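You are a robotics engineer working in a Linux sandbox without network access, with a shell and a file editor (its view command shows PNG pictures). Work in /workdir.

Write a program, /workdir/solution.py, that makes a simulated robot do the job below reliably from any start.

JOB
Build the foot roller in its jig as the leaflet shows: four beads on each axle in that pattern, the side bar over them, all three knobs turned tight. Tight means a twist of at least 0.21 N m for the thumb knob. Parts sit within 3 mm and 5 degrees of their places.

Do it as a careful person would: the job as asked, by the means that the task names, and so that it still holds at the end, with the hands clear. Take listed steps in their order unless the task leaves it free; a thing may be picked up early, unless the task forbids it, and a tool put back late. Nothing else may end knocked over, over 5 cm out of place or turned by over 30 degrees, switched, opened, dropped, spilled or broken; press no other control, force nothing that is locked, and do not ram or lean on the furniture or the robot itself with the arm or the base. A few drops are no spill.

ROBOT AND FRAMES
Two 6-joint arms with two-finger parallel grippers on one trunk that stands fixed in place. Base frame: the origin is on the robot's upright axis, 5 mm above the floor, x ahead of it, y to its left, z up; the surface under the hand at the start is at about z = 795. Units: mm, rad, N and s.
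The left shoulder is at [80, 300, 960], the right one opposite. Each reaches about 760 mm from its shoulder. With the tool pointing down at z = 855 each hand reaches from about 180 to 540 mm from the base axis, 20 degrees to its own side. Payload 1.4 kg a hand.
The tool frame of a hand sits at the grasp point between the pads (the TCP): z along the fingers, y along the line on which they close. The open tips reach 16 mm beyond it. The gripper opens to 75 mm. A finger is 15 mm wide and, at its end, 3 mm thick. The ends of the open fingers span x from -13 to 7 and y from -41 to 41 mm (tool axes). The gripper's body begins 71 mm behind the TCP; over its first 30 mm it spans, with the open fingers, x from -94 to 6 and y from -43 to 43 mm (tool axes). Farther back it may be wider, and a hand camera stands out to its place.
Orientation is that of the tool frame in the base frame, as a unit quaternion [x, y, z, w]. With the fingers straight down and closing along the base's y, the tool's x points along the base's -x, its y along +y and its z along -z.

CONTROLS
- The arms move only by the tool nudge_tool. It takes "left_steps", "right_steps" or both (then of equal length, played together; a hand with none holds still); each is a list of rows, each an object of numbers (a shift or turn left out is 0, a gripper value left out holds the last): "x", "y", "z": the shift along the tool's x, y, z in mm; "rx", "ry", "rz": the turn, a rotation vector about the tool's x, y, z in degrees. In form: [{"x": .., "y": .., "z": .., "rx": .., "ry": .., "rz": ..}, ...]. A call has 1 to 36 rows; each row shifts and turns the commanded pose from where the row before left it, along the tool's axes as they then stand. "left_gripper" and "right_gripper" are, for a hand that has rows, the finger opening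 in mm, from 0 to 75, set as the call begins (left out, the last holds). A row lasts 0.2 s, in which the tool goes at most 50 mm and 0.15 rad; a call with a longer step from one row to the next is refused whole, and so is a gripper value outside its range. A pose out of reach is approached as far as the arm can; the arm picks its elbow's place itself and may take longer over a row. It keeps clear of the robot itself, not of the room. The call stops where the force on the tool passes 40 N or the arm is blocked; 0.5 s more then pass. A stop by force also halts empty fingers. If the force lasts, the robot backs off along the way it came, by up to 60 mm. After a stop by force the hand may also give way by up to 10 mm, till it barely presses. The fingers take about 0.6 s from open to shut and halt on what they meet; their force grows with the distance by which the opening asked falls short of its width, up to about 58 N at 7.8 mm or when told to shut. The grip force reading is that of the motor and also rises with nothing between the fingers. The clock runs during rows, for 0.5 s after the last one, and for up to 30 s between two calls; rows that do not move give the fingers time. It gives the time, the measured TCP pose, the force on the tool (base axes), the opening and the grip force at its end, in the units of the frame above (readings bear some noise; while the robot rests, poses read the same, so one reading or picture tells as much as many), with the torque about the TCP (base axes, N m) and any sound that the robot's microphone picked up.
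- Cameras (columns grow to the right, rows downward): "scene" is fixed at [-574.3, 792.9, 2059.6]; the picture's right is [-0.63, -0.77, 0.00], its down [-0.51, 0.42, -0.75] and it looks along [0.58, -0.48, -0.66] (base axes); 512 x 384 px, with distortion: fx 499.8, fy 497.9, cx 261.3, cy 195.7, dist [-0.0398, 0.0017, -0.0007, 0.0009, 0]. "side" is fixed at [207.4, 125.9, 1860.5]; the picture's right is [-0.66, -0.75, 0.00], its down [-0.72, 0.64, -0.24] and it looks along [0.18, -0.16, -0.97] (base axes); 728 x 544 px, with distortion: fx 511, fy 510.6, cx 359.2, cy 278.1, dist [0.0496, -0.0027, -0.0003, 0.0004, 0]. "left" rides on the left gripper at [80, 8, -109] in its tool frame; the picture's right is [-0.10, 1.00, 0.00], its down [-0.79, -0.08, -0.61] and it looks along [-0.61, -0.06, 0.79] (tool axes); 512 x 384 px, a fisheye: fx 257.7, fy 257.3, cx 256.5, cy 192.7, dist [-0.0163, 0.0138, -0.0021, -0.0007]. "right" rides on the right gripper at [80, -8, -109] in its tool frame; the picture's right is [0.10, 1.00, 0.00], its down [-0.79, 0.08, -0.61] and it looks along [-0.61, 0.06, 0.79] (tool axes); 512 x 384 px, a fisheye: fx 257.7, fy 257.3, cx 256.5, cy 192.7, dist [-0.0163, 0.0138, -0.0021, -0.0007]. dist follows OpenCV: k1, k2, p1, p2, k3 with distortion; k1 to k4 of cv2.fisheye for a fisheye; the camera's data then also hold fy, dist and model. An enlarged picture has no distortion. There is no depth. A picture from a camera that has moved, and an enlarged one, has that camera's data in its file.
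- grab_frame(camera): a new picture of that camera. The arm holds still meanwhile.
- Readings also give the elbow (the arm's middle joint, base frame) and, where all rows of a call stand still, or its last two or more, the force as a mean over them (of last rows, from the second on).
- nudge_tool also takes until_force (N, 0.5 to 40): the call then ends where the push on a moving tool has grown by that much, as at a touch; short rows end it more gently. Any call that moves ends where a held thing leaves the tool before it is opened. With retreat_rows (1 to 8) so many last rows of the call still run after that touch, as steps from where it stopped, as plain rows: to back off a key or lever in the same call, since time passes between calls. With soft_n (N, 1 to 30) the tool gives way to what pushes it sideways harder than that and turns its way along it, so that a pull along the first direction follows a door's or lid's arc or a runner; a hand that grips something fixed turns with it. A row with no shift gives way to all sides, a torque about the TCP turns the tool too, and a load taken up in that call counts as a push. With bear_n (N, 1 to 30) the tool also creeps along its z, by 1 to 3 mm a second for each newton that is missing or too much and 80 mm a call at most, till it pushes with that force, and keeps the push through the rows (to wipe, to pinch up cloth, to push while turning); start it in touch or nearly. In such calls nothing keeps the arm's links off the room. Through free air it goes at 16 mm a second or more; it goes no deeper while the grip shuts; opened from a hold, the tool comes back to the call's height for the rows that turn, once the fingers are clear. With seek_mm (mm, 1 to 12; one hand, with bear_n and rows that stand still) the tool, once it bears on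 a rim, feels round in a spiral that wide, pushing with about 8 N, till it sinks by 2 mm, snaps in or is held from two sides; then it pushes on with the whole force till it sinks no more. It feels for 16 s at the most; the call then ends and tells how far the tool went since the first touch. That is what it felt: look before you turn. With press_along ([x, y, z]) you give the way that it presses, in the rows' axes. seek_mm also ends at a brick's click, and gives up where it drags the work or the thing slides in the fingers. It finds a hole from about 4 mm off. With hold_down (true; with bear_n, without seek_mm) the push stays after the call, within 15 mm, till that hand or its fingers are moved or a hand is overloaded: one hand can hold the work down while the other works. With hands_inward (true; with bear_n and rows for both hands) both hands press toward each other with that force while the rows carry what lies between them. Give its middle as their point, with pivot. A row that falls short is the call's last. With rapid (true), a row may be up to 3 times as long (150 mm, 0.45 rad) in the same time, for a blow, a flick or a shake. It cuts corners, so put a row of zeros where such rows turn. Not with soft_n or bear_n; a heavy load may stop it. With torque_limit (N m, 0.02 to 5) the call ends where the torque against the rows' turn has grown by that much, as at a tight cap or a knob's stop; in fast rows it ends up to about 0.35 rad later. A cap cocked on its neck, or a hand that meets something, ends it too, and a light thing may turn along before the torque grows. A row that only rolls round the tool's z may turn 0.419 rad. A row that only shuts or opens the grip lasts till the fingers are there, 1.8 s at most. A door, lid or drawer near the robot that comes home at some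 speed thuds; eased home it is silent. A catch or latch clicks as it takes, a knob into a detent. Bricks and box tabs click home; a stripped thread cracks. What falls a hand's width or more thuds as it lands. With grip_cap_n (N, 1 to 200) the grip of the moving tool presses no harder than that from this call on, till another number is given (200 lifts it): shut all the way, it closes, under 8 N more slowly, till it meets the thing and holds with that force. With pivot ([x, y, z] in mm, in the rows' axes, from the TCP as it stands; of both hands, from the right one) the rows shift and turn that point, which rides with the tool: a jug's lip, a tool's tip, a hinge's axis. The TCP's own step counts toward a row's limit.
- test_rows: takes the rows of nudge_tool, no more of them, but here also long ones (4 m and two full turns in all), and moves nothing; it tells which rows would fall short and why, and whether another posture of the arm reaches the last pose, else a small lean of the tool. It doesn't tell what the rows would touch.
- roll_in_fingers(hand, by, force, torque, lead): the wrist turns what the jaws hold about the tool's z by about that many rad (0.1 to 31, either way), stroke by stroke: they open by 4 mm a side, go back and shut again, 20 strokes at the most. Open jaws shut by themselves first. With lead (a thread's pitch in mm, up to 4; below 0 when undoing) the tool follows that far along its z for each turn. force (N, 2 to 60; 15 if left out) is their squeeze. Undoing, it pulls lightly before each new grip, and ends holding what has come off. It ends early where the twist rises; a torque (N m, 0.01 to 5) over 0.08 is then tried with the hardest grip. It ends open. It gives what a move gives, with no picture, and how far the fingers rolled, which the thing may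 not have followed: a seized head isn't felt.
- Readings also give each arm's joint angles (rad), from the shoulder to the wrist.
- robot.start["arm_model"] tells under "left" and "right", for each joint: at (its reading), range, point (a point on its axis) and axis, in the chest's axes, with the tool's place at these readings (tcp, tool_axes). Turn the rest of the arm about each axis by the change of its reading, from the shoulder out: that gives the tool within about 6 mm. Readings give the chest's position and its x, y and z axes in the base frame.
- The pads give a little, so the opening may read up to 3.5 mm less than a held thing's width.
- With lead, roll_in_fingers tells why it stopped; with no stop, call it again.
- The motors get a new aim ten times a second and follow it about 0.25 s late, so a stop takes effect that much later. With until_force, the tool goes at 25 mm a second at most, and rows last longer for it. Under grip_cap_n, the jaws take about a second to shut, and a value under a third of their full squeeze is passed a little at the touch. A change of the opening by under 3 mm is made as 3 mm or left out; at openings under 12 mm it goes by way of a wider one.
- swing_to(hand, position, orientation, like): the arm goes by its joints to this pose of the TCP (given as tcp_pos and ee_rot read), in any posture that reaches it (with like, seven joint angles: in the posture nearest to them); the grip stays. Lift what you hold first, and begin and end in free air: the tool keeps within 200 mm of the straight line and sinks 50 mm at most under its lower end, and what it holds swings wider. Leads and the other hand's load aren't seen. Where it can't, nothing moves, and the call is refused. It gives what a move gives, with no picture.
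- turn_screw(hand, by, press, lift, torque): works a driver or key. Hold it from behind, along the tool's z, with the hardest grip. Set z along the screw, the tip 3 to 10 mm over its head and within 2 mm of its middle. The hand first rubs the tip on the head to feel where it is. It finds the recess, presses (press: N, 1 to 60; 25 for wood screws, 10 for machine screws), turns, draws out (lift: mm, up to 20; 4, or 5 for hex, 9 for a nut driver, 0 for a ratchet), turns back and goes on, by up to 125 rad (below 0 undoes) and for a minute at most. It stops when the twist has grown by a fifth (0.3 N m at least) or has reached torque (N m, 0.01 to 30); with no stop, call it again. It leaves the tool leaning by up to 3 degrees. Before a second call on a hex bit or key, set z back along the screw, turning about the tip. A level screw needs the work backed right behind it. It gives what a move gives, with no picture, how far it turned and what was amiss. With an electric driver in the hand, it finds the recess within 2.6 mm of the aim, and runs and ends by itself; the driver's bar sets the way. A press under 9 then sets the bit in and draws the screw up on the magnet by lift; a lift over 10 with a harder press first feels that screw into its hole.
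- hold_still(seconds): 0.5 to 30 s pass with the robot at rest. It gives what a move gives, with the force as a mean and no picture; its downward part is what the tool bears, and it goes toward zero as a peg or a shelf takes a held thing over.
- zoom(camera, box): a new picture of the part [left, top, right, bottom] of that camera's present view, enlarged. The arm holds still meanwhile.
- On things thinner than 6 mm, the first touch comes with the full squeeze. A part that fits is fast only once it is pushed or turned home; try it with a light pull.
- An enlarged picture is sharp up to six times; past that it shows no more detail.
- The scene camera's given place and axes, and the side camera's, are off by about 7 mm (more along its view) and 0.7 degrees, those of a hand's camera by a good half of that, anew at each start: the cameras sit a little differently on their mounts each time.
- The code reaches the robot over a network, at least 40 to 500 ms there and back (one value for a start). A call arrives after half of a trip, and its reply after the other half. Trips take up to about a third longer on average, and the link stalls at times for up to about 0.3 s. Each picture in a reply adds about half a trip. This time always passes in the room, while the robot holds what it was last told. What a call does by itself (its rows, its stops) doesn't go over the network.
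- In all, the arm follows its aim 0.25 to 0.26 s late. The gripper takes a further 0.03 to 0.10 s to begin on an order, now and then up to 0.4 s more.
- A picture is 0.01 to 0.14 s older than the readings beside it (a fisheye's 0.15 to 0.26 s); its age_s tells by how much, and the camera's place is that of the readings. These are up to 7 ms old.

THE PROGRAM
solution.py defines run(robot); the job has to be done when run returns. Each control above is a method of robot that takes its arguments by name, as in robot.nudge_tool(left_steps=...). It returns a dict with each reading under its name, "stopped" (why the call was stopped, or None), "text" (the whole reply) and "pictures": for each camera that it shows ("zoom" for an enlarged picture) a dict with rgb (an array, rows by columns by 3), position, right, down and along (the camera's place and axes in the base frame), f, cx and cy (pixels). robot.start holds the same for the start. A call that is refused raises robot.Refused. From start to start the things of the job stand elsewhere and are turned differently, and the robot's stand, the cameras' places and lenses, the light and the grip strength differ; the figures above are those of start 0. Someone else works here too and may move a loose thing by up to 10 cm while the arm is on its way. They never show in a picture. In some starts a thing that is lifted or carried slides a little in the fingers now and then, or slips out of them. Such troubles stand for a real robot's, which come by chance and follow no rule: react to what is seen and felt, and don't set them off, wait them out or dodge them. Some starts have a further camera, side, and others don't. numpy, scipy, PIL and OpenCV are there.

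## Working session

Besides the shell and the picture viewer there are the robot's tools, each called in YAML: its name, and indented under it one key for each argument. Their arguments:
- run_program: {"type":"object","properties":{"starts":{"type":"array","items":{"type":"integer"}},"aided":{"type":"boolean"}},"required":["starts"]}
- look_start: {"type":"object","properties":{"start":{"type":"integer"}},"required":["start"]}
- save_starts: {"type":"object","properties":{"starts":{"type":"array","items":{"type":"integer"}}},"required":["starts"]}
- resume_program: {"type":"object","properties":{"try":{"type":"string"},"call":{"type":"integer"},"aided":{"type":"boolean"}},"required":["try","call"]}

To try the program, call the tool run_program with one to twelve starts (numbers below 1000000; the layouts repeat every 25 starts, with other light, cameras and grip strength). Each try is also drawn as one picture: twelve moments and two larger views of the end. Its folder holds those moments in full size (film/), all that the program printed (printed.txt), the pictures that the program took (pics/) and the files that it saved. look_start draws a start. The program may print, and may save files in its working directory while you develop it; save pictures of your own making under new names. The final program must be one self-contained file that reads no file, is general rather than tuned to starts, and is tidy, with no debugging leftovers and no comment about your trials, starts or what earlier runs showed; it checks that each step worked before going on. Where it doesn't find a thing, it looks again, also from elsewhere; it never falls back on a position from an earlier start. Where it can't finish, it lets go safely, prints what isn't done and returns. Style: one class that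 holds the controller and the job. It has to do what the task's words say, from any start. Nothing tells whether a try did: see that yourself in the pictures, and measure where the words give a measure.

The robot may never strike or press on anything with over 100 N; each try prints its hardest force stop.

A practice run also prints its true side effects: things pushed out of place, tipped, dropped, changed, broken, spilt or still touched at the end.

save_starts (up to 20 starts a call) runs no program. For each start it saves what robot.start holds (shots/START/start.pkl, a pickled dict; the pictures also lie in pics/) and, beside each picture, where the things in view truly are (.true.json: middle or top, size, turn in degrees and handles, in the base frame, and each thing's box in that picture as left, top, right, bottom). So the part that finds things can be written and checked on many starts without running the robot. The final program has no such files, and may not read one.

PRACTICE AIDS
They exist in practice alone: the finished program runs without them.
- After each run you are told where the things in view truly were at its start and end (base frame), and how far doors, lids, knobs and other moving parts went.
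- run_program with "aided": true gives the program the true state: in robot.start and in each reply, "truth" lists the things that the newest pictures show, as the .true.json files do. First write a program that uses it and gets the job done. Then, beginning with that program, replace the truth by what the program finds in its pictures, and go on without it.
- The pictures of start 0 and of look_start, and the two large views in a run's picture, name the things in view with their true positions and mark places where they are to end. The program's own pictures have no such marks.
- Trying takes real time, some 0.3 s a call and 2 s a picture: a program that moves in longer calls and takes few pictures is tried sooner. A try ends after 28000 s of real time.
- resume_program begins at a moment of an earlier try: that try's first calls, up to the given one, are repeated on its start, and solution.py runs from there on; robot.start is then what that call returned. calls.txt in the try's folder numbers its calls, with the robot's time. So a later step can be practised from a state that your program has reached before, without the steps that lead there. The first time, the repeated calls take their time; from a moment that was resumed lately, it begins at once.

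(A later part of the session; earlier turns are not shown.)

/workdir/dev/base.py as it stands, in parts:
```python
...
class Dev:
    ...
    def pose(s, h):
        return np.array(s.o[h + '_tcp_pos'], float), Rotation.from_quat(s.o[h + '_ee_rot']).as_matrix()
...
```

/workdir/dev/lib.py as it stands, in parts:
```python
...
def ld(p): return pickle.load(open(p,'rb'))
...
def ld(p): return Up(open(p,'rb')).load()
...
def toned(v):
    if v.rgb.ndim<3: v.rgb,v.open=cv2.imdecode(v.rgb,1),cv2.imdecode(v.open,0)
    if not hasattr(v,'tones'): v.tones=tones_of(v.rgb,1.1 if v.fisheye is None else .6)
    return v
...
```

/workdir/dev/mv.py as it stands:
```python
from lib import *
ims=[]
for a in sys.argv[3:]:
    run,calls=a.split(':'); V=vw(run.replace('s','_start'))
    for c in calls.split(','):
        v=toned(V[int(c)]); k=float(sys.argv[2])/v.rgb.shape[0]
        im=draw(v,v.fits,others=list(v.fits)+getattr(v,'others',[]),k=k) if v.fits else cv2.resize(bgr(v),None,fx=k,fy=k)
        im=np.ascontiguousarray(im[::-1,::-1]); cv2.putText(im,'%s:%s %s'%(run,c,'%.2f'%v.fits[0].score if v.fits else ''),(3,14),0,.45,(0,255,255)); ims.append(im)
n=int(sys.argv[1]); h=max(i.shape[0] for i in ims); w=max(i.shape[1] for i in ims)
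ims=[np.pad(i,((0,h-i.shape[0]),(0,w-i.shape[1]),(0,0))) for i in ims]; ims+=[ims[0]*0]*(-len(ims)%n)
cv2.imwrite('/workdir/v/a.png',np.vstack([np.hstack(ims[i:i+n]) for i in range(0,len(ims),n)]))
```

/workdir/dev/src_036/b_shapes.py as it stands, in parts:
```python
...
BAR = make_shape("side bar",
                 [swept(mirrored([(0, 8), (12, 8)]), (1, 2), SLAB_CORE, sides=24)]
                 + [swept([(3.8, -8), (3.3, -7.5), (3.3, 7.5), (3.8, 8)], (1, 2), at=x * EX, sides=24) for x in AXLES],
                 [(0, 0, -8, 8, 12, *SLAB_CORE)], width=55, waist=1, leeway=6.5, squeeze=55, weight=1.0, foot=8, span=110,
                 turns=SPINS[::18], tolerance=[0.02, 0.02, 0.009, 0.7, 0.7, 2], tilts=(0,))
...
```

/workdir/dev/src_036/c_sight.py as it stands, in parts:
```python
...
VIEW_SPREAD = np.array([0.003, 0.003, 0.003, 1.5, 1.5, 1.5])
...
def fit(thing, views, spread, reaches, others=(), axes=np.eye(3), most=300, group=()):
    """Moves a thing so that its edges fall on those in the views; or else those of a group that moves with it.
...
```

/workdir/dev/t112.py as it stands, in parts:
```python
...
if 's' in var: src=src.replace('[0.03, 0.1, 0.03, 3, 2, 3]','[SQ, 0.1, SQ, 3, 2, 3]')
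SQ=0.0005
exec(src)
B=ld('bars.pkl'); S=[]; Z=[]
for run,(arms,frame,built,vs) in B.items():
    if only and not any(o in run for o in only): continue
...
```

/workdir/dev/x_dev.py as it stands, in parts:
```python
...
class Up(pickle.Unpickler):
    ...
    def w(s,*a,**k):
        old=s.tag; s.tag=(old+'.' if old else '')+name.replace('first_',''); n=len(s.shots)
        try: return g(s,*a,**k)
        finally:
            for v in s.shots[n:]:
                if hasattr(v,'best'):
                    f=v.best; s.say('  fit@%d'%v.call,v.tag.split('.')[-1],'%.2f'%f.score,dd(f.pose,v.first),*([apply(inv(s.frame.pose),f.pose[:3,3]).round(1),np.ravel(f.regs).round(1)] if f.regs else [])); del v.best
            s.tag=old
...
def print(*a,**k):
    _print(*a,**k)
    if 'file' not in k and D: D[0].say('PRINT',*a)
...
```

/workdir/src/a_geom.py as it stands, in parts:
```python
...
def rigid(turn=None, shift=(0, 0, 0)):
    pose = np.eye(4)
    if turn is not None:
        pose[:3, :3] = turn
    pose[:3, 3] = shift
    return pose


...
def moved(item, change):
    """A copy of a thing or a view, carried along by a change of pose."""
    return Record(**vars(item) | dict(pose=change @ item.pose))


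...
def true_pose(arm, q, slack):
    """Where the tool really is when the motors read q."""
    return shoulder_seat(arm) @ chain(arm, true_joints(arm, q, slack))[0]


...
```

```bash
cd /workdir/dev; export OMP_NUM_THREADS=1; awk '/CK STEP 12/,/CK STEP 13/' ../runs/037_start119/log.txt | cut -c1-200 | head -50; (python t112.py sf 037_start110 037_start119 > /tmp/a.txt) & python t112.py sfv 037_start110 037_start119 > /tmp/b.txt; wait; paste /tmp/a.txt /tmp/b.txt | cut -c1-200
```

```text
[593 1325] CK STEP 12 side bar t=2186
[593 1325] take right B(362,-153,25 t0) lean 30 head 84 merit 10.9
[600 1353]   settle True 1 [-0.2 0.6 -0.1 | -0.1 -0.5 -1.1]
[603 1358]   fit@603 see_load 0.62 [0.2 -0.1 -0.0 | 0.3 0.3 0.0]
[603 1358]   fit@598 take 0.85 [0.1 -0.1 0.1 | -0.3 0.1 0.6]
[603 1358]  gap 54.5 load [0.6 0.4 -0.1 | -0.6 -0.2 -0.7]
[607 1373]  way lean 30 head 84 2 eye [174. -45. 291.]
[610 1374]   fit@609 see_load 0.43 [-0.5 0.7 0.2 | 0.5 0.4 -1.6] [ -0.1   0.5 144.7] [ 0.4  0.7 -1.4  0.7 -0.3  0. ]
[612 1379]   settle True 2 [-0.6 0.3 0.0 | -0.4 0.6 -1.5]
[614 1379]   fit@613 see_load 0.53 [0.1 0.5 -0.2 | -1.9 0.1 0.9] [  0.6   2.3 141.4] [ 0.2  0.8 -1.2 -1.5  0.3  0.1]
[616 1385]   settle True 2 [-0.2 0.4 0.1 | -0.5 -0.2 -0.7]
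[618 1385]   fit@617 see_load 0.48 [-0.1 -0.4 0.1 | 2.1 -0.6 -0.6] [ -0.6  -1.7 140.7] [ 0.1  0.7 -1.2  0.7 -0.5 -0.1]
[620 1390]   settle True 2 [-0.1 0.4 -0.2 | 0.4 0.1 -0.9]
[622 1390]   fit@621 see_load 0.45 [0.3 0.5 -0.2 | -2.9 0.1 0.9] [ -0.    2.5 141.9] [ 0.1  0.8 -1.2 -2.4  0.  -0.2]
[624 1395]   settle True 2 [0.1 0.2 -0.0 | 0.1 0.0 -0.3]
[625 1398]   sink 4.0 [-3.8, -2.2, 3.7]
[627 1398]   fit@626 see_load 0.51 [-0.1 -0.5 0.0 | 2.7 -0.2 0.1] [  0.4  -3.9 137.8] [ 0.   0.7 -1.1  0.4 -0.2 -0. ]
[636 1414]   stir 9 [-0.2 -0.2 0.3 | -2.0 0.6 -0.2]
[638 1414]   fit@637 see_load 0.50 [-0.1 0.0 0.0 | 0.2 -1.0 -0.2] [ -0.2  -2.2 137.3] [ 0.1  0.7 -1.1  0.5 -1.2 -0.3]
[641 1419]   fit@640 see_load 0.49 [-0.3 0.1 0.1 | -1.1 1.6 -0.8] [  0.8   0.3 143.7] [ 0.3  0.8 -1.3 -0.3  0.1  0. ]
[643 1419]   fit@642 see_load 0.48 [-0.0 -0.1 0.1 | 0.2 0.1 -0.1] [  0.9   0.2 143.7] [ 0.2  0.7 -1.3  0.1  0.1  0.1]
[644 1426]   settle True 1 [-0.6 0.7 0.2 | 0.3 0.5 -0.4]
[646 1426]   fit@645 see_load 0.50 [-0.0 -0.1 -0.0 | 0.9 0.0 0.2] [  0.7  -1.2 141.8] [ 0.2  0.7 -1.2  0.8  0.1  0. ]
[647 1430]   settle True 1 [-0.7 0.9 0.1 | -0.5 0.2 0.9]
[649 1430]   fit@648 see_load 0.44 [0.0 0.2 0.1 | -0.5 0.0 -0.8] [  0.3   0.9 142.1] [ 0.1  0.8 -1.1  0.5 -0.2 -0.1]
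[651 1436]   settle True 2 [-0.6 0.8 0.2 | 0.4 0.5 0.4]
[653 1436]   fit@652 see_load 0.43 [0.2 0.6 -0.3 | -3.2 -1.5 1.1] [ -1.2   2.6 143.4] [ 0.2  0.7 -1.2 -3.2 -0.9 -0.5]
[655 1441]   settle True 2 [-0.4 0.8 0.2 | 0.6 -0.1 -1.5]
[656 1444]   sink 3.5 [-3.9, -2.0, 2.7]
[658 1444]   fit@657 see_load 0.50 [0.2 -0.6 0.0 | 3.2 1.0 0.7] [  2.6  -4.9 137.7] [ 0.1  0.7 -1.2  0.   0.   0. ]
[667 1459]   stir 9 [-0.1 -1.1 0.3 | -2.4 -0.5 0.4]
[669 1459]   fit@668 see_load 0.51 [-0.1 -0.1 0.0 | 0.5 -0.8 -0.2] [  1.1  -3.2 138. ] [ 0.2  0.6 -1.2  0.4 -0.8 -0.2]
[672 1464]   fit@671 see_load 0.45 [-0.2 0.0 0.2 | -0.2 0.8 -1.5] [  0.9  -1.2 142.7] [ 0.4  0.6 -1.3  0.6 -0.6 -0.2]
[674 1464]   fit@673 see_load 0.46 [-0.0 -0.0 -0.0 | 0.0 -0.1 0.0] [  0.9  -1.2 142.8] [ 0.2  0.6 -1.2  0.6 -0.6 -0.2]
[676 1472]   settle True 2 [-0.3 0.5 -0.2 | 0.4 -0.2 0.2]
[678 1472]   fit@677 see_load 0.54 [0.0 0.1 -0.1 | -0.7 0.2 0.9] [  1.5   0.2 143.1] [ 0.3  0.7 -1.2 -0.3  0.1 -0. ]
[678 1472]   settle True 0 [-0.3 0.6 -0.3 | -0.3 -0.0 1.1]
[679 1478]   sink 6.9 [-4.8, -2.2, 2.4]
[681 1478]   fit@680 see_load 0.48 [0.2 -0.2 -0.1 | 0.8 -1.6 0.5] [  0.2  -1.1 136.7] [-0.   0.7 -1.1  0.4 -1.3 -0.4]
[688 1491]   stir 7 [-0.3 -0.9 0.6 | -1.8 -1.2 -8.2]
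[690 1491]   fit@689 see_load 0.43 [-0.1 0.2 -0.0 | -2.9 0.7 -0.3] [ -0.8   3.4 128.3] [-0.   0.6 -1.1 -2.4 -0.6 -0.2]
[695 1499]   fit@694 height_of 0.47 [-0.3 -0.1 0.1 | -0.0 0.6 -0.0] [  0.6   0.1 114. ] [-0.1  0.7 -0.8  0.9 -0.5 -0.6]
[695 1499] CK STEP 13 thumb knob t=2637
037_start110 end [ -0.8  -4.1 155.    2.2] dev [1.2 0.7 0.8] score 0.31 0.41	037_start110 end [ -0.9  -4.1 155.    2.2] dev [1.1 0.7 0.9] score 0.34 0.42
[[ -0.1   -3.29 155.12  -0.41  -3.76  -1.28  -4.66   0.42]	[[ -0.08  -3.24 155.13  -0.41  -3.74  -1.23  -4.65   0.4 ]
 [ -0.47  -1.   141.91   0.26  -3.94  -1.23  -4.16   0.42]	 [  0.08  -1.2  140.37   0.3   -3.39  -1.44  -5.71   0.46]
 [ -0.34   1.24 145.25  -1.11  -3.93  -1.21  -4.13   0.38]	 [  0.09   1.29 143.7   -1.08  -3.5   -1.16  -5.68   0.46]
 [ -0.18   1.9  146.    -1.9   -4.11  -1.04  -3.74   0.37]	 [  0.39   1.68 144.69  -1.87  -3.53  -1.26  -5.05   0.41]
 [  0.38  -3.09 137.66  -0.23  -2.76  -1.57  -4.1    0.41]	 [  0.4   -3.07 137.73  -0.23  -2.74  -1.54  -4.04   0.41]
 [ -0.17  -5.51 137.82   1.22  -4.02  -2.03  -4.5    0.42]	 [ -0.17  -5.5  137.84   1.22  -4.03  -2.02  -4.48   0.42]
 [  0.44  -3.46 146.56   1.58  -2.95  -1.86  -4.83   0.42]	 [  0.36  -3.44 146.63   1.58  -3.03  -1.83  -4.76   0.42]
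 [  0.37  -3.44 146.53   1.58  -3.02  -1.84  -4.86   0.43]	 [ -0.01  -3.39 146.36   1.58  -3.4   -1.79  -5.04   0.43]
 [ -0.65  -0.78 144.56   0.67  -3.51  -1.38  -3.83   0.35]	 [ -0.09  -1.17 142.91   0.69  -2.96  -1.77  -5.48   0.46]
 [ -0.4   -1.61 140.78   0.88  -3.65  -1.71  -4.1    0.33]	 [  0.47  -1.79 139.42   0.89  -2.78  -1.88  -5.45   0.44]
 [ -1.66  -2.37 141.43   1.58  -3.96  -0.81  -3.97   0.37]	 [ -0.23  -2.8  140.22   1.59  -2.53  -1.23  -5.18   0.42]
 [ -1.12  -6.3  137.59   1.36  -2.78  -1.65  -4.03   0.45]	 [ -0.85  -6.39 137.8    1.35  -2.51  -1.74  -3.83   0.44]
 [ -1.02  -4.79 137.77   0.55  -4.15  -1.71  -4.64   0.42]	 [ -0.83  -4.83 137.9    0.55  -3.96  -1.76  -4.51   0.4 ]
 [ -0.49  -3.24 147.69   1.06  -3.53  -1.56  -4.86   0.41]	 [ -0.26  -3.32 147.87   1.06  -3.3   -1.64  -4.69   0.41]
 [ -0.62  -3.19 147.72   1.06  -3.66  -1.51  -4.83   0.43]	 [ -0.45  -3.24 147.76   1.06  -3.49  -1.56  -4.79   0.41]
 [ -1.1   -1.97 142.55   0.91  -2.93  -1.75  -4.57   0.47]	 [ -1.13  -2.05 142.21   0.92  -2.96  -1.83  -4.91   0.45]
 [ -2.79  -1.7  141.16   0.61  -3.86  -1.69  -4.15   0.31]	 [ -1.8   -1.8  139.83   0.64  -2.87  -1.8   -5.48   0.43]
 [ -2.41  -1.64 140.79   0.95  -3.85  -1.24  -4.91   0.42]	 [ -2.3   -1.67 140.84   0.95  -3.74  -1.27  -4.86   0.41]
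 [ -5.17 -11.18 137.39  -0.14  -2.15  -2.19  -4.09   0.41]	 [ -5.01 -10.94 136.53  -0.13  -1.99  -1.95  -4.94   0.34]
 [ -2.72  -5.01 137.76   0.89  -3.73  -1.85  -4.32   0.42]	 [ -2.67  -4.96 137.7    0.9   -3.69  -1.8   -4.38   0.41]
 [ -2.09  -4.87 148.36   1.9   -3.61  -2.    -4.79   0.44]	 [ -2.14  -4.87 148.43   1.9   -3.66  -2.    -4.71   0.44]
 [ -1.8   -4.31 148.41   1.9   -3.32  -1.44  -4.74   0.42]	 [ -1.77  -4.34 148.44   1.9   -3.29  -1.47  -4.71   0.42]
 [  1.75  -0.14 141.99   0.34  -3.16  -0.95  -5.27   0.43]	 [  1.84  -0.14 142.     0.34  -3.07  -0.95  -5.26   0.42]
 [ -0.43  -4.77 138.21   0.25  -3.13  -1.86  -4.04   0.42]	 [ -0.34  -4.79 138.24   0.25  -3.04  -1.88  -4.01   0.4 ]
 [ -0.29  -4.72 137.69   1.81  -3.93  -1.89  -4.24   0.44]	 [ -0.33  -4.7  137.72   1.81  -3.96  -1.87  -4.21   0.43]
 [  0.43  -3.42 148.15   1.08  -2.88  -1.67  -4.48   0.43]	 [  0.45  -3.42 148.18   1.08  -2.85  -1.67  -4.45   0.43]
 [  0.58  -3.25 148.05   1.08  -2.72  -1.5   -4.58   0.43]	 [  0.59  -3.27 148.17   1.08  -2.72  -1.52  -4.46   0.42]
 [ -0.96  -1.1  140.04   0.18  -3.76  -1.64  -4.51   0.31]	 [ -0.17  -1.34 139.03   0.2   -2.96  -1.88  -5.52   0.43]
 [  1.14  -0.27 150.69   1.28  -2.31  -1.71  -4.61   0.45]	 [  1.22  -0.31 150.62   1.28  -2.23  -1.74  -4.67   0.41]
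 [ -0.67   0.13 141.26   0.3   -3.33  -1.33  -4.38   0.33]	 [ -0.2   -0.48 140.18   0.33  -2.86  -1.94  -5.46   0.43]
 [ -1.81  -4.86 137.79   0.34  -3.01  -1.66  -3.98   0.42]	 [ -1.84  -4.9  137.75   0.34  -3.04  -1.7   -4.02   0.43]
 [ -1.85  -5.8  137.97   0.81  -3.79  -1.89  -4.23   0.42]	 [ -1.86  -5.79 137.97   0.81  -3.81  -1.88  -4.23   0.42]
 [ -0.85  -4.1  155.     2.19  -3.46  -1.84  -4.3    0.42]]	 [ -0.86  -4.11 155.     2.19  -3.48  -1.85  -4.3    0.42]]
037_start119 end [ -0.8   3.4 128.2   0.3] dev [0.7 1.6 1.3] score 0.42 0.47	037_start119 end [ -0.8   3.4 128.2   0.3] dev [2.  1.2 4.4] score 0.35 0.42
[[ -0.02   0.5  144.6   -0.07   3.67  -0.22  -6.34   0.42]	[[ -0.87   0.56 144.01  -0.08   2.82  -0.16  -6.94   0.43]
 [  0.43   2.27 141.36  -0.27   3.45   1.57  -5.4    0.47]	 [ -0.05   0.22 140.48  -0.27   2.97  -0.48  -6.28   0.42]
 [ -1.1   -1.77 140.72  -0.03   2.73  -0.57  -5.93   0.45]	 [ -1.16  -1.78 140.74  -0.03   2.67  -0.57  -5.91   0.45]
 [  0.45  -0.42 141.01  -0.42   3.48  -0.48  -5.98   0.47]	 [ -0.19  -0.55 140.52  -0.43   2.83  -0.61  -6.48   0.41]
 [  0.55  -5.9  137.16  -0.11   3.17  -2.33  -5.66   0.52]	 [  0.41  -3.82 137.78  -0.11   3.02  -0.25  -5.04   0.5 ]
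 [ -0.15  -2.18 137.24   0.23   2.05  -0.63  -5.34   0.48]	 [  0.3   -2.14 135.81   0.22   2.49  -0.58  -6.78   0.4 ]
 [  0.65   0.17 143.74  -0.04   3.37   0.44  -6.04   0.49]	 [ -0.69  -0.77 142.68  -0.04   2.03  -0.5   -7.1    0.43]
 [  0.6    0.07 143.69  -0.04   3.32   0.34  -6.09   0.49]	 [ -0.54  -0.79 142.63  -0.04   2.18  -0.51  -7.15   0.45]
 [  0.62  -1.39 141.79  -0.13   3.59  -0.54  -5.89   0.47]	 [  0.07  -1.18 141.13  -0.13   3.04  -0.33  -6.56   0.41]
 [  0.34   0.9  142.03  -0.11   3.77   0.15  -6.73   0.42]	 [  0.25   0.8  141.99  -0.11   3.68   0.06  -6.77   0.41]
 [  0.51  -2.04 141.63  -0.12   3.54  -1.43  -7.38   0.44]	 [  1.33   0.38 142.5   -0.12   4.36   0.99  -6.51   0.35]
 [  2.61  -5.71 137.47   0.21   3.21  -0.69  -5.12   0.53]	 [  3.83  -4.58 138.26   0.22   4.44   0.45  -4.32   0.42]
 [  1.17  -4.97 137.44   0.53   2.52  -2.29  -5.59   0.53]	 [  4.13  -2.33 138.76   0.53   5.48   0.35  -4.27   0.39]
 [  0.76  -1.36 142.72   0.06   3.07  -0.39  -6.56   0.44]	 [  2.78  -0.74 147.17   0.06   5.08   0.23  -2.12   0.36]
 [  1.21  -0.46 143.21   0.06   3.51   0.51  -6.07   0.48]	 [  2.78  -0.79 147.15   0.06   5.08   0.18  -2.14   0.37]
 [  1.41   0.05 143.14  -0.41   3.19   0.33  -5.63   0.53]	 [  1.42   0.07 143.15  -0.41   3.2    0.34  -5.62   0.53]
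 [  0.26  -1.16 136.68  -0.34   1.85  -0.42  -5.23   0.46]	 [  0.26  -1.15 136.68  -0.34   1.85  -0.42  -5.22   0.46]
 [ -0.79   3.41 128.22   0.27   2.13   2.49  -5.53   0.43]]	 [ -0.79   3.41 128.21   0.27   2.14   2.49  -5.53   0.43]]
sf air rms [0.41 0.5  0.44] max [1.21 1.61 1.32] end rms [0.79 3.41 0.27] max [0.79 3.41 0.27]	sfv air rms [0.74 0.38 1.24] max [2.04 1.15 4.39] end rms [0.79 3.41 0.27] max [0.79 3.41 0.27]
```

```bash
cd /workdir/dev; export OMP_NUM_THREADS=1; python - <<'E'
s=open('t112.py').read()
s=s.replace("SQ=0.0005","""SQ=0.0005
if 'r' in var:
    s2=open('/workdir/src/c_sight.py').read(); s2=s2[s2.index('def visible_edges'):s2.index('def edge_profiles')]
    exec(s2.replace('np.linspace(1.6, 11, 30)','np.linspace(1.6, 15, 42)'))""")
open('t112.py','w').write(s)
E
(python t112.py sfr 037_start110 037_start119 > /tmp/a.txt) & python t112.py sfvr 037_start110 037_start119 > /tmp/b.txt; wait; paste /tmp/a.txt /tmp/b.txt | cut -c1-200
```

```text
037_start110 end [ -0.8  -4.1 155.    2.2] dev [1.2 0.7 0.8] score 0.31 0.41	037_start110 end [ -0.9  -4.1 155.    2.2] dev [1.1 0.7 0.9] score 0.34 0.42
[[ -0.1   -3.29 155.12  -0.41  -3.76  -1.28  -4.66   0.42]	[[ -0.08  -3.24 155.13  -0.41  -3.74  -1.23  -4.65   0.4 ]
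 [ -0.47  -1.   141.91   0.26  -3.94  -1.23  -4.16   0.42]	 [  0.08  -1.2  140.37   0.3   -3.39  -1.44  -5.71   0.46]
 [ -0.34   1.24 145.25  -1.11  -3.93  -1.21  -4.13   0.38]	 [  0.09   1.29 143.7   -1.08  -3.5   -1.16  -5.68   0.46]
 [ -0.18   1.9  146.    -1.9   -4.11  -1.04  -3.74   0.37]	 [  0.39   1.68 144.69  -1.87  -3.53  -1.26  -5.05   0.41]
 [  0.38  -3.09 137.66  -0.23  -2.76  -1.57  -4.1    0.41]	 [  0.4   -3.07 137.73  -0.23  -2.74  -1.54  -4.04   0.41]
 [ -0.17  -5.51 137.82   1.22  -4.02  -2.03  -4.5    0.42]	 [ -0.17  -5.5  137.84   1.22  -4.03  -2.02  -4.48   0.42]
 [  0.44  -3.46 146.56   1.58  -2.95  -1.86  -4.83   0.42]	 [  0.36  -3.44 146.63   1.58  -3.03  -1.83  -4.76   0.42]
 [  0.37  -3.44 146.53   1.58  -3.02  -1.84  -4.86   0.43]	 [ -0.01  -3.39 146.36   1.58  -3.4   -1.79  -5.04   0.43]
 [ -0.65  -0.78 144.56   0.67  -3.51  -1.38  -3.83   0.35]	 [ -0.09  -1.17 142.91   0.69  -2.96  -1.77  -5.48   0.46]
 [ -0.4   -1.61 140.78   0.88  -3.65  -1.71  -4.1    0.33]	 [  0.47  -1.79 139.42   0.89  -2.78  -1.88  -5.45   0.44]
 [ -1.66  -2.37 141.43   1.58  -3.96  -0.81  -3.97   0.37]	 [ -0.23  -2.8  140.22   1.59  -2.53  -1.23  -5.18   0.42]
 [ -1.12  -6.3  137.59   1.36  -2.78  -1.65  -4.03   0.45]	 [ -0.85  -6.39 137.8    1.35  -2.51  -1.74  -3.83   0.44]
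 [ -1.02  -4.79 137.77   0.55  -4.15  -1.71  -4.64   0.42]	 [ -0.83  -4.83 137.9    0.55  -3.96  -1.76  -4.51   0.4 ]
 [ -0.49  -3.24 147.69   1.06  -3.53  -1.56  -4.86   0.41]	 [ -0.26  -3.32 147.87   1.06  -3.3   -1.64  -4.69   0.41]
 [ -0.62  -3.19 147.72   1.06  -3.66  -1.51  -4.83   0.43]	 [ -0.45  -3.24 147.76   1.06  -3.49  -1.56  -4.79   0.41]
 [ -1.1   -1.97 142.55   0.91  -2.93  -1.75  -4.57   0.47]	 [ -1.13  -2.05 142.21   0.92  -2.96  -1.83  -4.91   0.45]
 [ -2.79  -1.7  141.16   0.61  -3.86  -1.69  -4.15   0.31]	 [ -1.8   -1.8  139.83   0.64  -2.87  -1.8   -5.48   0.43]
 [ -2.41  -1.64 140.79   0.95  -3.85  -1.24  -4.91   0.42]	 [ -2.3   -1.67 140.84   0.95  -3.74  -1.27  -4.86   0.41]
 [ -5.17 -11.18 137.39  -0.14  -2.15  -2.19  -4.09   0.41]	 [ -5.01 -10.94 136.53  -0.13  -1.99  -1.95  -4.94   0.34]
 [ -2.72  -5.01 137.76   0.89  -3.73  -1.85  -4.32   0.42]	 [ -2.67  -4.96 137.7    0.9   -3.69  -1.8   -4.38   0.41]
 [ -2.09  -4.87 148.36   1.9   -3.61  -2.    -4.79   0.44]	 [ -2.14  -4.87 148.43   1.9   -3.66  -2.    -4.71   0.44]
 [ -1.8   -4.31 148.41   1.9   -3.32  -1.44  -4.74   0.42]	 [ -1.77  -4.34 148.44   1.9   -3.29  -1.47  -4.71   0.42]
 [  1.75  -0.14 141.99   0.34  -3.16  -0.95  -5.27   0.43]	 [  1.84  -0.14 142.     0.34  -3.07  -0.95  -5.26   0.42]
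 [ -0.43  -4.77 138.21   0.25  -3.13  -1.86  -4.04   0.42]	 [ -0.34  -4.79 138.24   0.25  -3.04  -1.88  -4.01   0.4 ]
 [ -0.29  -4.72 137.69   1.81  -3.93  -1.89  -4.24   0.44]	 [ -0.33  -4.7  137.72   1.81  -3.96  -1.87  -4.21   0.43]
 [  0.43  -3.42 148.15   1.08  -2.88  -1.67  -4.48   0.43]	 [  0.45  -3.42 148.18   1.08  -2.85  -1.67  -4.45   0.43]
 [  0.58  -3.25 148.05   1.08  -2.72  -1.5   -4.58   0.43]	 [  0.59  -3.27 148.17   1.08  -2.72  -1.52  -4.46   0.42]
 [ -0.96  -1.1  140.04   0.18  -3.76  -1.64  -4.51   0.31]	 [ -0.17  -1.34 139.03   0.2   -2.96  -1.88  -5.52   0.43]
 [  1.14  -0.27 150.69   1.28  -2.31  -1.71  -4.61   0.45]	 [  1.22  -0.31 150.62   1.28  -2.23  -1.74  -4.67   0.41]
 [ -0.67   0.13 141.26   0.3   -3.33  -1.33  -4.38   0.33]	 [ -0.2   -0.48 140.18   0.33  -2.86  -1.94  -5.46   0.43]
 [ -1.81  -4.86 137.79   0.34  -3.01  -1.66  -3.98   0.42]	 [ -1.84  -4.9  137.75   0.34  -3.04  -1.7   -4.02   0.43]
 [ -1.85  -5.8  137.97   0.81  -3.79  -1.89  -4.23   0.42]	 [ -1.86  -5.79 137.97   0.81  -3.81  -1.88  -4.23   0.42]
 [ -0.85  -4.1  155.     2.19  -3.46  -1.84  -4.3    0.42]]	 [ -0.86  -4.11 155.     2.19  -3.48  -1.85  -4.3    0.42]]
037_start119 end [ -0.8   3.4 128.2   0.3] dev [0.7 1.6 1.3] score 0.42 0.47	037_start119 end [ -0.8   3.4 128.2   0.3] dev [2.  1.2 4.4] score 0.35 0.42
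[[ -0.02   0.5  144.6   -0.07   3.67  -0.22  -6.34   0.42]	[[ -0.87   0.56 144.01  -0.08   2.82  -0.16  -6.94   0.43]
 [  0.43   2.27 141.36  -0.27   3.45   1.57  -5.4    0.47]	 [ -0.05   0.22 140.48  -0.27   2.97  -0.48  -6.28   0.42]
 [ -1.1   -1.77 140.72  -0.03   2.73  -0.57  -5.93   0.45]	 [ -1.16  -1.78 140.74  -0.03   2.67  -0.57  -5.91   0.45]
 [  0.45  -0.42 141.01  -0.42   3.48  -0.48  -5.98   0.47]	 [ -0.19  -0.55 140.52  -0.43   2.83  -0.61  -6.48   0.41]
 [  0.55  -5.9  137.16  -0.11   3.17  -2.33  -5.66   0.52]	 [  0.41  -3.82 137.78  -0.11   3.02  -0.25  -5.04   0.5 ]
 [ -0.15  -2.18 137.24   0.23   2.05  -0.63  -5.34   0.48]	 [  0.3   -2.14 135.81   0.22   2.49  -0.58  -6.78   0.4 ]
 [  0.65   0.17 143.74  -0.04   3.37   0.44  -6.04   0.49]	 [ -0.69  -0.77 142.68  -0.04   2.03  -0.5   -7.1    0.43]
 [  0.6    0.07 143.69  -0.04   3.32   0.34  -6.09   0.49]	 [ -0.54  -0.79 142.63  -0.04   2.18  -0.51  -7.15   0.45]
 [  0.62  -1.39 141.79  -0.13   3.59  -0.54  -5.89   0.47]	 [  0.07  -1.18 141.13  -0.13   3.04  -0.33  -6.56   0.41]
 [  0.34   0.9  142.03  -0.11   3.77   0.15  -6.73   0.42]	 [  0.25   0.8  141.99  -0.11   3.68   0.06  -6.77   0.41]
 [  0.51  -2.04 141.63  -0.12   3.54  -1.43  -7.38   0.44]	 [  1.33   0.38 142.5   -0.12   4.36   0.99  -6.51   0.35]
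 [  2.61  -5.71 137.47   0.21   3.21  -0.69  -5.12   0.53]	 [  3.83  -4.58 138.26   0.22   4.44   0.45  -4.32   0.42]
 [  1.17  -4.97 137.44   0.53   2.52  -2.29  -5.59   0.53]	 [  4.13  -2.33 138.76   0.53   5.48   0.35  -4.27   0.39]
 [  0.76  -1.36 142.72   0.06   3.07  -0.39  -6.56   0.44]	 [  2.78  -0.74 147.17   0.06   5.08   0.23  -2.12   0.36]
 [  1.21  -0.46 143.21   0.06   3.51   0.51  -6.07   0.48]	 [  2.78  -0.79 147.15   0.06   5.08   0.18  -2.14   0.37]
 [  1.41   0.05 143.14  -0.41   3.19   0.33  -5.63   0.53]	 [  1.42   0.07 143.15  -0.41   3.2    0.34  -5.62   0.53]
 [  0.26  -1.16 136.68  -0.34   1.85  -0.42  -5.23   0.46]	 [  0.26  -1.15 136.68  -0.34   1.85  -0.42  -5.22   0.46]
 [ -0.79   3.41 128.22   0.27   2.13   2.49  -5.53   0.43]]	 [ -0.79   3.41 128.21   0.27   2.14   2.49  -5.53   0.43]]
sfr air rms [0.41 0.5  0.44] max [1.21 1.61 1.32] end rms [0.79 3.41 0.27] max [0.79 3.41 0.27]	sfvr air rms [0.74 0.38 1.24] max [2.04 1.15 4.39] end rms [0.79 3.41 0.27] max [0.79 3.41 0.27]
```

```bash
cd /workdir/dev; export OMP_NUM_THREADS=1; sed -i "s/np.linspace(1.6, 15, 42)'))/np.linspace(1.6, 15, 42)'),vars(lib))/" t112.py; python mv.py 4 420 037s119:617,618,621,622,652,653,689,690; (python t112.py sfr 037_start110 037_start119 > /tmp/a.txt) & python t112.py sfvr 037_start110 037_start119 > /tmp/b.txt; wait; paste /tmp/a.txt /tmp/b.txt | cut -c1-200 | awk 'NR==1||NR>34'
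```

```text
037_start110 end [ -0.9  -4.1 155.    2.2] dev [1.3 0.7 0.8] score 0.31 0.40	037_start110 end [ -0.8  -4.1 155.    2.2] dev [1.1 0.8 0.8] score 0.40 0.43
037_start119 end [ -0.8   3.5 128.2   0.3] dev [0.4 1.8 1.3] score 0.40 0.46	037_start119 end [ -0.8   3.5 128.2   0.3] dev [1.2 1.9 1. ] score 0.32 0.42
[[ -0.03   0.51 144.6   -0.07   3.66  -0.21  -6.34   0.42]	[[ -0.9    0.57 144.    -0.08   2.79  -0.15  -6.95   0.43]
 [  0.44   2.25 141.37  -0.27   3.46   1.55  -5.39   0.48]	 [  0.27   2.41 141.33  -0.27   3.3    1.71  -5.44   0.47]
 [ -0.85  -1.85 140.71  -0.03   2.98  -0.65  -5.95   0.45]	 [ -0.95  -1.83 140.7   -0.03   2.88  -0.62  -5.96   0.45]
 [  0.43  -0.42 141.02  -0.42   3.45  -0.48  -5.98   0.48]	 [ -0.19  -0.51 140.48  -0.43   2.83  -0.57  -6.52   0.41]
 [  0.41  -5.55 137.28  -0.11   3.02  -1.98  -5.54   0.52]	 [  0.4   -3.82 137.78  -0.11   3.02  -0.25  -5.04   0.51]
 [ -0.14  -2.19 137.24   0.22   2.06  -0.63  -5.34   0.48]	 [  0.32  -2.14 135.8    0.22   2.52  -0.58  -6.78   0.4 ]
 [  0.63   0.19 143.73  -0.04   3.35   0.47  -6.05   0.49]	 [ -0.67  -0.77 142.68  -0.04   2.05  -0.5   -7.1    0.44]
 [  0.61   0.08 143.68  -0.04   3.33   0.35  -6.1    0.49]	 [  0.47  -1.32 142.84  -0.05   3.19  -1.04  -6.94   0.32]
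 [  0.62  -1.39 141.79  -0.13   3.59  -0.55  -5.89   0.47]	 [  0.03  -1.19 141.22  -0.13   3.01  -0.35  -6.46   0.4 ]
 [  0.27   0.81 142.    -0.11   3.7    0.07  -6.76   0.4 ]	 [  0.61   0.57 141.89  -0.11   4.04  -0.17  -6.87   0.33]
 [  0.55  -2.01 141.63  -0.12   3.58  -1.4   -7.38   0.45]	 [  1.38   0.37 142.48  -0.12   4.4    0.98  -6.53   0.34]
 [  3.06  -7.87 136.84   0.21   3.66  -2.84  -5.75   0.5 ]	 [  2.62  -5.7  137.46   0.21   3.22  -0.68  -5.12   0.53]
 [  1.59  -6.8  136.78   0.53   2.93  -4.12  -6.25   0.43]	 [  1.12  -3.9  136.08   0.53   2.47  -1.22  -6.95   0.42]
 [  0.76  -1.41 142.71   0.06   3.07  -0.44  -6.57   0.44]	 [  1.41  -0.67 142.83   0.06   3.72   0.3   -6.45   0.38]
 [  0.71  -1.36 142.79   0.06   3.01  -0.39  -6.5    0.43]	 [  1.29   0.54 143.38   0.07   3.6    1.51  -5.91   0.34]
 [  1.41   0.09 143.15  -0.41   3.19   0.36  -5.61   0.54]	 [  1.4    0.08 143.14  -0.41   3.18   0.36  -5.62   0.55]
 [  1.25  -4.14 135.75  -0.33   2.83  -3.4   -6.16   0.46]	 [  1.25  -4.14 135.75  -0.33   2.84  -3.4   -6.15   0.46]
 [ -0.82   3.54 128.23   0.27   2.11   2.62  -5.51   0.43]]	 [ -0.78   3.55 128.21   0.27   2.15   2.63  -5.53   0.43]]
sfr air rms [0.43 0.51 0.44] max [1.25 1.85 1.31] end rms [0.82 3.54 0.27] max [0.82 3.54 0.27]	sfvr air rms [0.53 0.62 0.45] max [1.22 1.87 1.02] end rms [0.78 3.55 0.27] max [0.78 3.55 0.27]
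```

View /workdir/v/a.png

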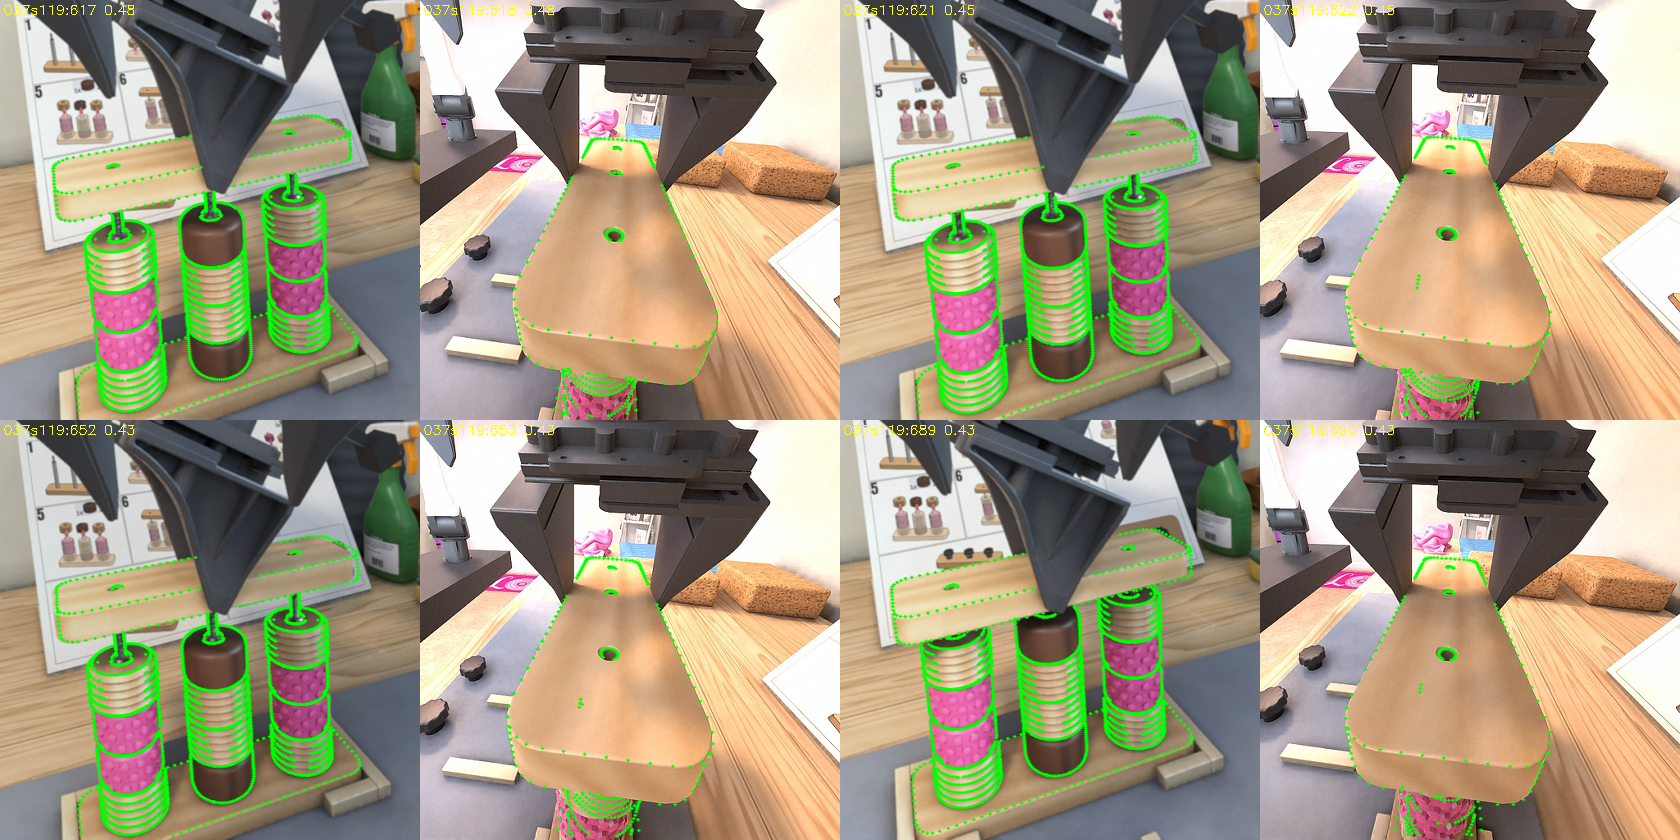

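```bash
cd /workdir/dev; export OMP_NUM_THREADS=1; cat > t113.py <<'E'
from lib import *
import lib
s2=open('/workdir/src/c_sight.py').read(); s2=s2[s2.index('def visible_edges'):s2.index('def edge_profiles')]
exec(s2.replace('np.linspace(1.6, 11, 30)','np.linspace(1.6, 15, 42)'),vars(lib))
B=ld('bars.pkl')
for run,calls in (('037_start110',(519,534,576,623,678)),('037_start119',(614,618,622,627,653,658,690)),('036_start118',()),('037_start103',())):
    arms,frame,built,vs=B[run]; A={a.name:a for a in arms}; tp=lambda v: true_pose(A[v.hand],v.joints,v.slack)
    for pair in zip(vs[1::2],vs[2::2]):
        for v in pair:
            if v.hand==vs[0].hand and (v.call in calls or not calls):
                toned(v); v.pose=v.raw; v.hands=[(tp(w),w.gap) for w in pair]; thing=Record(shape=BAR,pose=v.start); o=[]
                for aside in [(0,0),(-2.5,0),(2.5,0),(-5,0),(5,0),(0,2.5),(0,-2.5)]:
                    start, *group = (moved(each, rigid(shift=v.pose[:3, :2]@aside)) for each in [thing, frame,*built])
                    f=fit(start, [v], VIEW_SPREAD, (3, 2, 1.5, 1, 0.7, 0.7), [thing], group=group)
                    o.append('%3.0f(%4.1f %4.1f %4.1f)'%(f.support,*((f.pose-thing.pose)[:3,3]@v.pose[:3,:3])))
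                print(run[-3:],v.call,'n%4.0f'%(f.support/f.score),' '.join(o))
E
python t113.py
```

```text
110 519 n  91  20(-1.2 -0.7 -0.3)  20(-1.2 -0.8 -0.1)  10( 1.2 -0.5 -0.5)  10(-4.6 -1.0  0.1)  12( 5.0 -0.8 -0.3)  28(-1.1  2.9  0.8)  19(-1.2 -2.0  0.6)
110 534 n  91  21(-1.0  1.2 -0.2)  20(-1.2 -1.1 -0.4)  17( 0.9  0.8  0.5)  14(-4.9 -0.5 -0.6)  13( 5.0 -0.3 -0.6)  30(-1.1  2.2  0.9)  19(-1.1 -2.3  0.4)
110 576 n  88  18(-1.3 -0.5 -0.3)  18(-1.5 -0.7 -0.1)   8( 2.7 -0.2 -0.2)  10(-4.9 -0.5 -0.1)   9( 4.8 -0.7 -0.2)  30(-1.3  2.7  1.1)  20(-1.6 -1.8  0.8)
110 623 n  81  16(-1.4 -0.3 -0.5)  18(-1.6 -0.5 -0.4)   8( 2.4 -0.2 -0.2)   9(-4.7 -0.2 -0.2)   9( 4.8 -0.4 -0.3)  23(-1.3  3.0  0.7)  17(-1.5 -1.9  0.8)
110 678 n  86  30(-0.5  2.2  1.0)  19(-0.6 -0.5 -0.6)  11( 1.7  0.1 -1.2)   8(-5.9 -0.8 -0.3)  11( 5.6 -0.6  0.0)  29(-0.4  2.5  0.7)  21(-0.7 -1.6  0.3)
119 614 n  18   3( 0.4  0.3  0.5)   4(-1.5 -0.2 -0.2)   3( 2.2  0.3  0.4)   3(-4.6  0.5  0.7)   4( 3.9  0.4  0.4)   3(-0.8  2.6  0.2)   3( 0.2 -2.5  0.0)
119 618 n  16   4( 0.7  0.3  0.5)   3(-2.8 -0.1 -0.2)   4( 1.8  0.3  0.2)   3(-4.5  0.1  0.3)   3( 4.8  0.6  0.8)   2(-0.6  2.4 -0.1)   2(-0.2 -2.1  0.4)
119 622 n  17   2( 0.7  0.1  0.1)   2(-2.9 -0.0 -0.0)   1( 2.6  0.1  0.1)   3(-4.8  0.5  0.4)   2( 5.0  0.2  0.3)   4( 0.4  2.1 -0.6)   3( 0.2 -2.6 -0.2)
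119 627 n  15   2( 0.3  0.1  0.2)   0(-2.5 -0.0 -0.0)   2( 2.3  0.2  0.2)   3(-4.1  0.3  0.3)   3( 4.2  0.2  0.3)   2(-0.4  2.5  0.1)   2(-0.0 -2.0  0.5)
119 653 n  21   2( 0.1 -0.2 -0.3)   1(-2.3 -0.1 -0.1)   2( 2.2  0.4  0.5)   1(-4.5  0.7  0.9)   1( 4.9 -0.1 -0.1)   3(-0.0  2.8  0.3)   4(-0.6 -3.0 -0.6)
119 658 n  16   1( 0.8  0.0 -0.1)   0(-2.5  0.0  0.0)   2( 3.1 -0.0 -0.1)   0(-5.0  0.0  0.0)   0( 5.0 -0.0 -0.0)   0(-0.0  2.5  0.0)   1( 0.1 -2.3  0.2)
119 690 n  17   2(-0.5  0.0 -0.0)   3(-2.5  0.4  0.5)   3( 2.5  0.1  0.1)   3(-5.0  0.1  0.1)   2( 4.1  0.1  0.2)   0(-0.0  2.5 -0.0)   2( 0.0 -3.3 -1.0)
118 528 n  72  19(-0.2  1.6  0.9)  21(-0.3  1.6  1.0)   8( 2.3 -0.3 -0.5)   7(-4.4 -0.9 -0.4)   7( 4.4 -0.5 -0.1)  17(-0.1  2.9  0.2)  11(-0.2 -2.3  0.7)
118 532 n  48   8(-0.2 -0.5 -0.1)   7(-0.3 -0.4 -0.1)   6( 2.3 -0.1 -0.1)   4(-4.6 -0.2 -0.2)   4( 5.2  0.3  0.2)  11( 0.0  2.7  0.5)   8(-0.1 -1.9  0.9)
118 536 n  72  19( 0.1  1.3  0.7)  19(-0.3  1.0  1.1)   9( 2.3 -0.6 -0.7)   8(-5.3 -0.3 -0.3)   7( 4.7  0.3 -0.1)  17( 0.2  2.3 -0.1)  12( 0.4 -2.4  0.1)
118 541 n  54  11(-0.6  0.1  0.5)  11(-0.8  0.1  0.4)   8( 1.9 -0.1 -0.4)   8(-5.0 -0.4 -0.4)   5( 4.6 -0.1 -0.1)  11(-0.6  3.1  0.2)   8(-0.6 -2.2  0.9)
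118 547 n  53  17(-0.4  1.0  1.1)  18(-0.6  1.0  1.2)   7( 2.4 -0.8 -0.4)   4(-5.1 -0.1 -0.3)   4( 4.1 -0.4 -0.5)  16(-0.4  2.1  0.3)  10(-0.4 -2.5  0.6)
118 550 n  44  13(-1.2 -1.2 -0.3)  14(-1.4 -1.2 -0.2)   8( 2.6 -0.4 -0.9)   7(-4.4  0.1  1.1)   9( 4.0  0.6 -0.7)  26(-1.3  1.8  0.9)   9(-0.4 -2.2 -0.2)
103 506 n  76  25( 0.1  1.7  1.4)  11(-1.4 -0.4 -0.2)  14( 0.6  0.6  0.9)   9(-5.5  0.2 -0.1)   9( 6.0 -0.2  0.2)  22( 0.2  2.6  0.7)  14( 0.1 -2.0  0.3)
103 510 n  62  10( 0.3  0.1 -0.4)   8(-0.9 -0.3 -0.4)   7( 1.0 -0.3 -0.2)   7(-5.9 -0.1  0.3)   7( 3.9  0.1  0.1)  16( 0.2  2.8  0.9)   9( 0.4 -1.5  0.8)
103 515 n  55  21(-0.1  1.8  1.1)   9(-1.6  0.3  0.5)   8( 1.0 -0.1  0.9)   4(-5.1 -0.2  0.0)   5( 5.5 -0.2 -0.1)  15(-0.1  2.3  0.7)   9(-0.2 -1.7  0.4)
103 520 n  61   9( 0.3 -0.1 -0.7)   8(-1.7 -0.9  0.2)   9( 0.8 -0.7 -0.5)   6(-5.8 -0.3  0.1)   6( 3.9 -0.2 -0.3)  16( 0.2  2.5  0.8)   8( 0.3 -1.7  0.6)
103 525 n  62  19(-0.3  0.9  1.0)  17(-0.5  0.6  1.3)  19(-0.2  0.9  0.9)   7(-4.1  0.6  0.9)   4( 5.3 -0.3  0.1)  16(-0.3  1.5  0.4)  11(-0.1 -2.5  0.0)
103 535 n  51  12( 0.9  0.8 -0.7)  11(-0.7  1.1  0.5)  10( 1.5  0.3  0.1)   9(-3.6  1.0  0.2)   9( 4.0 -0.7 -0.8)  22( 0.6  2.3 -0.2)  11( 0.3 -2.6  0.3)
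```

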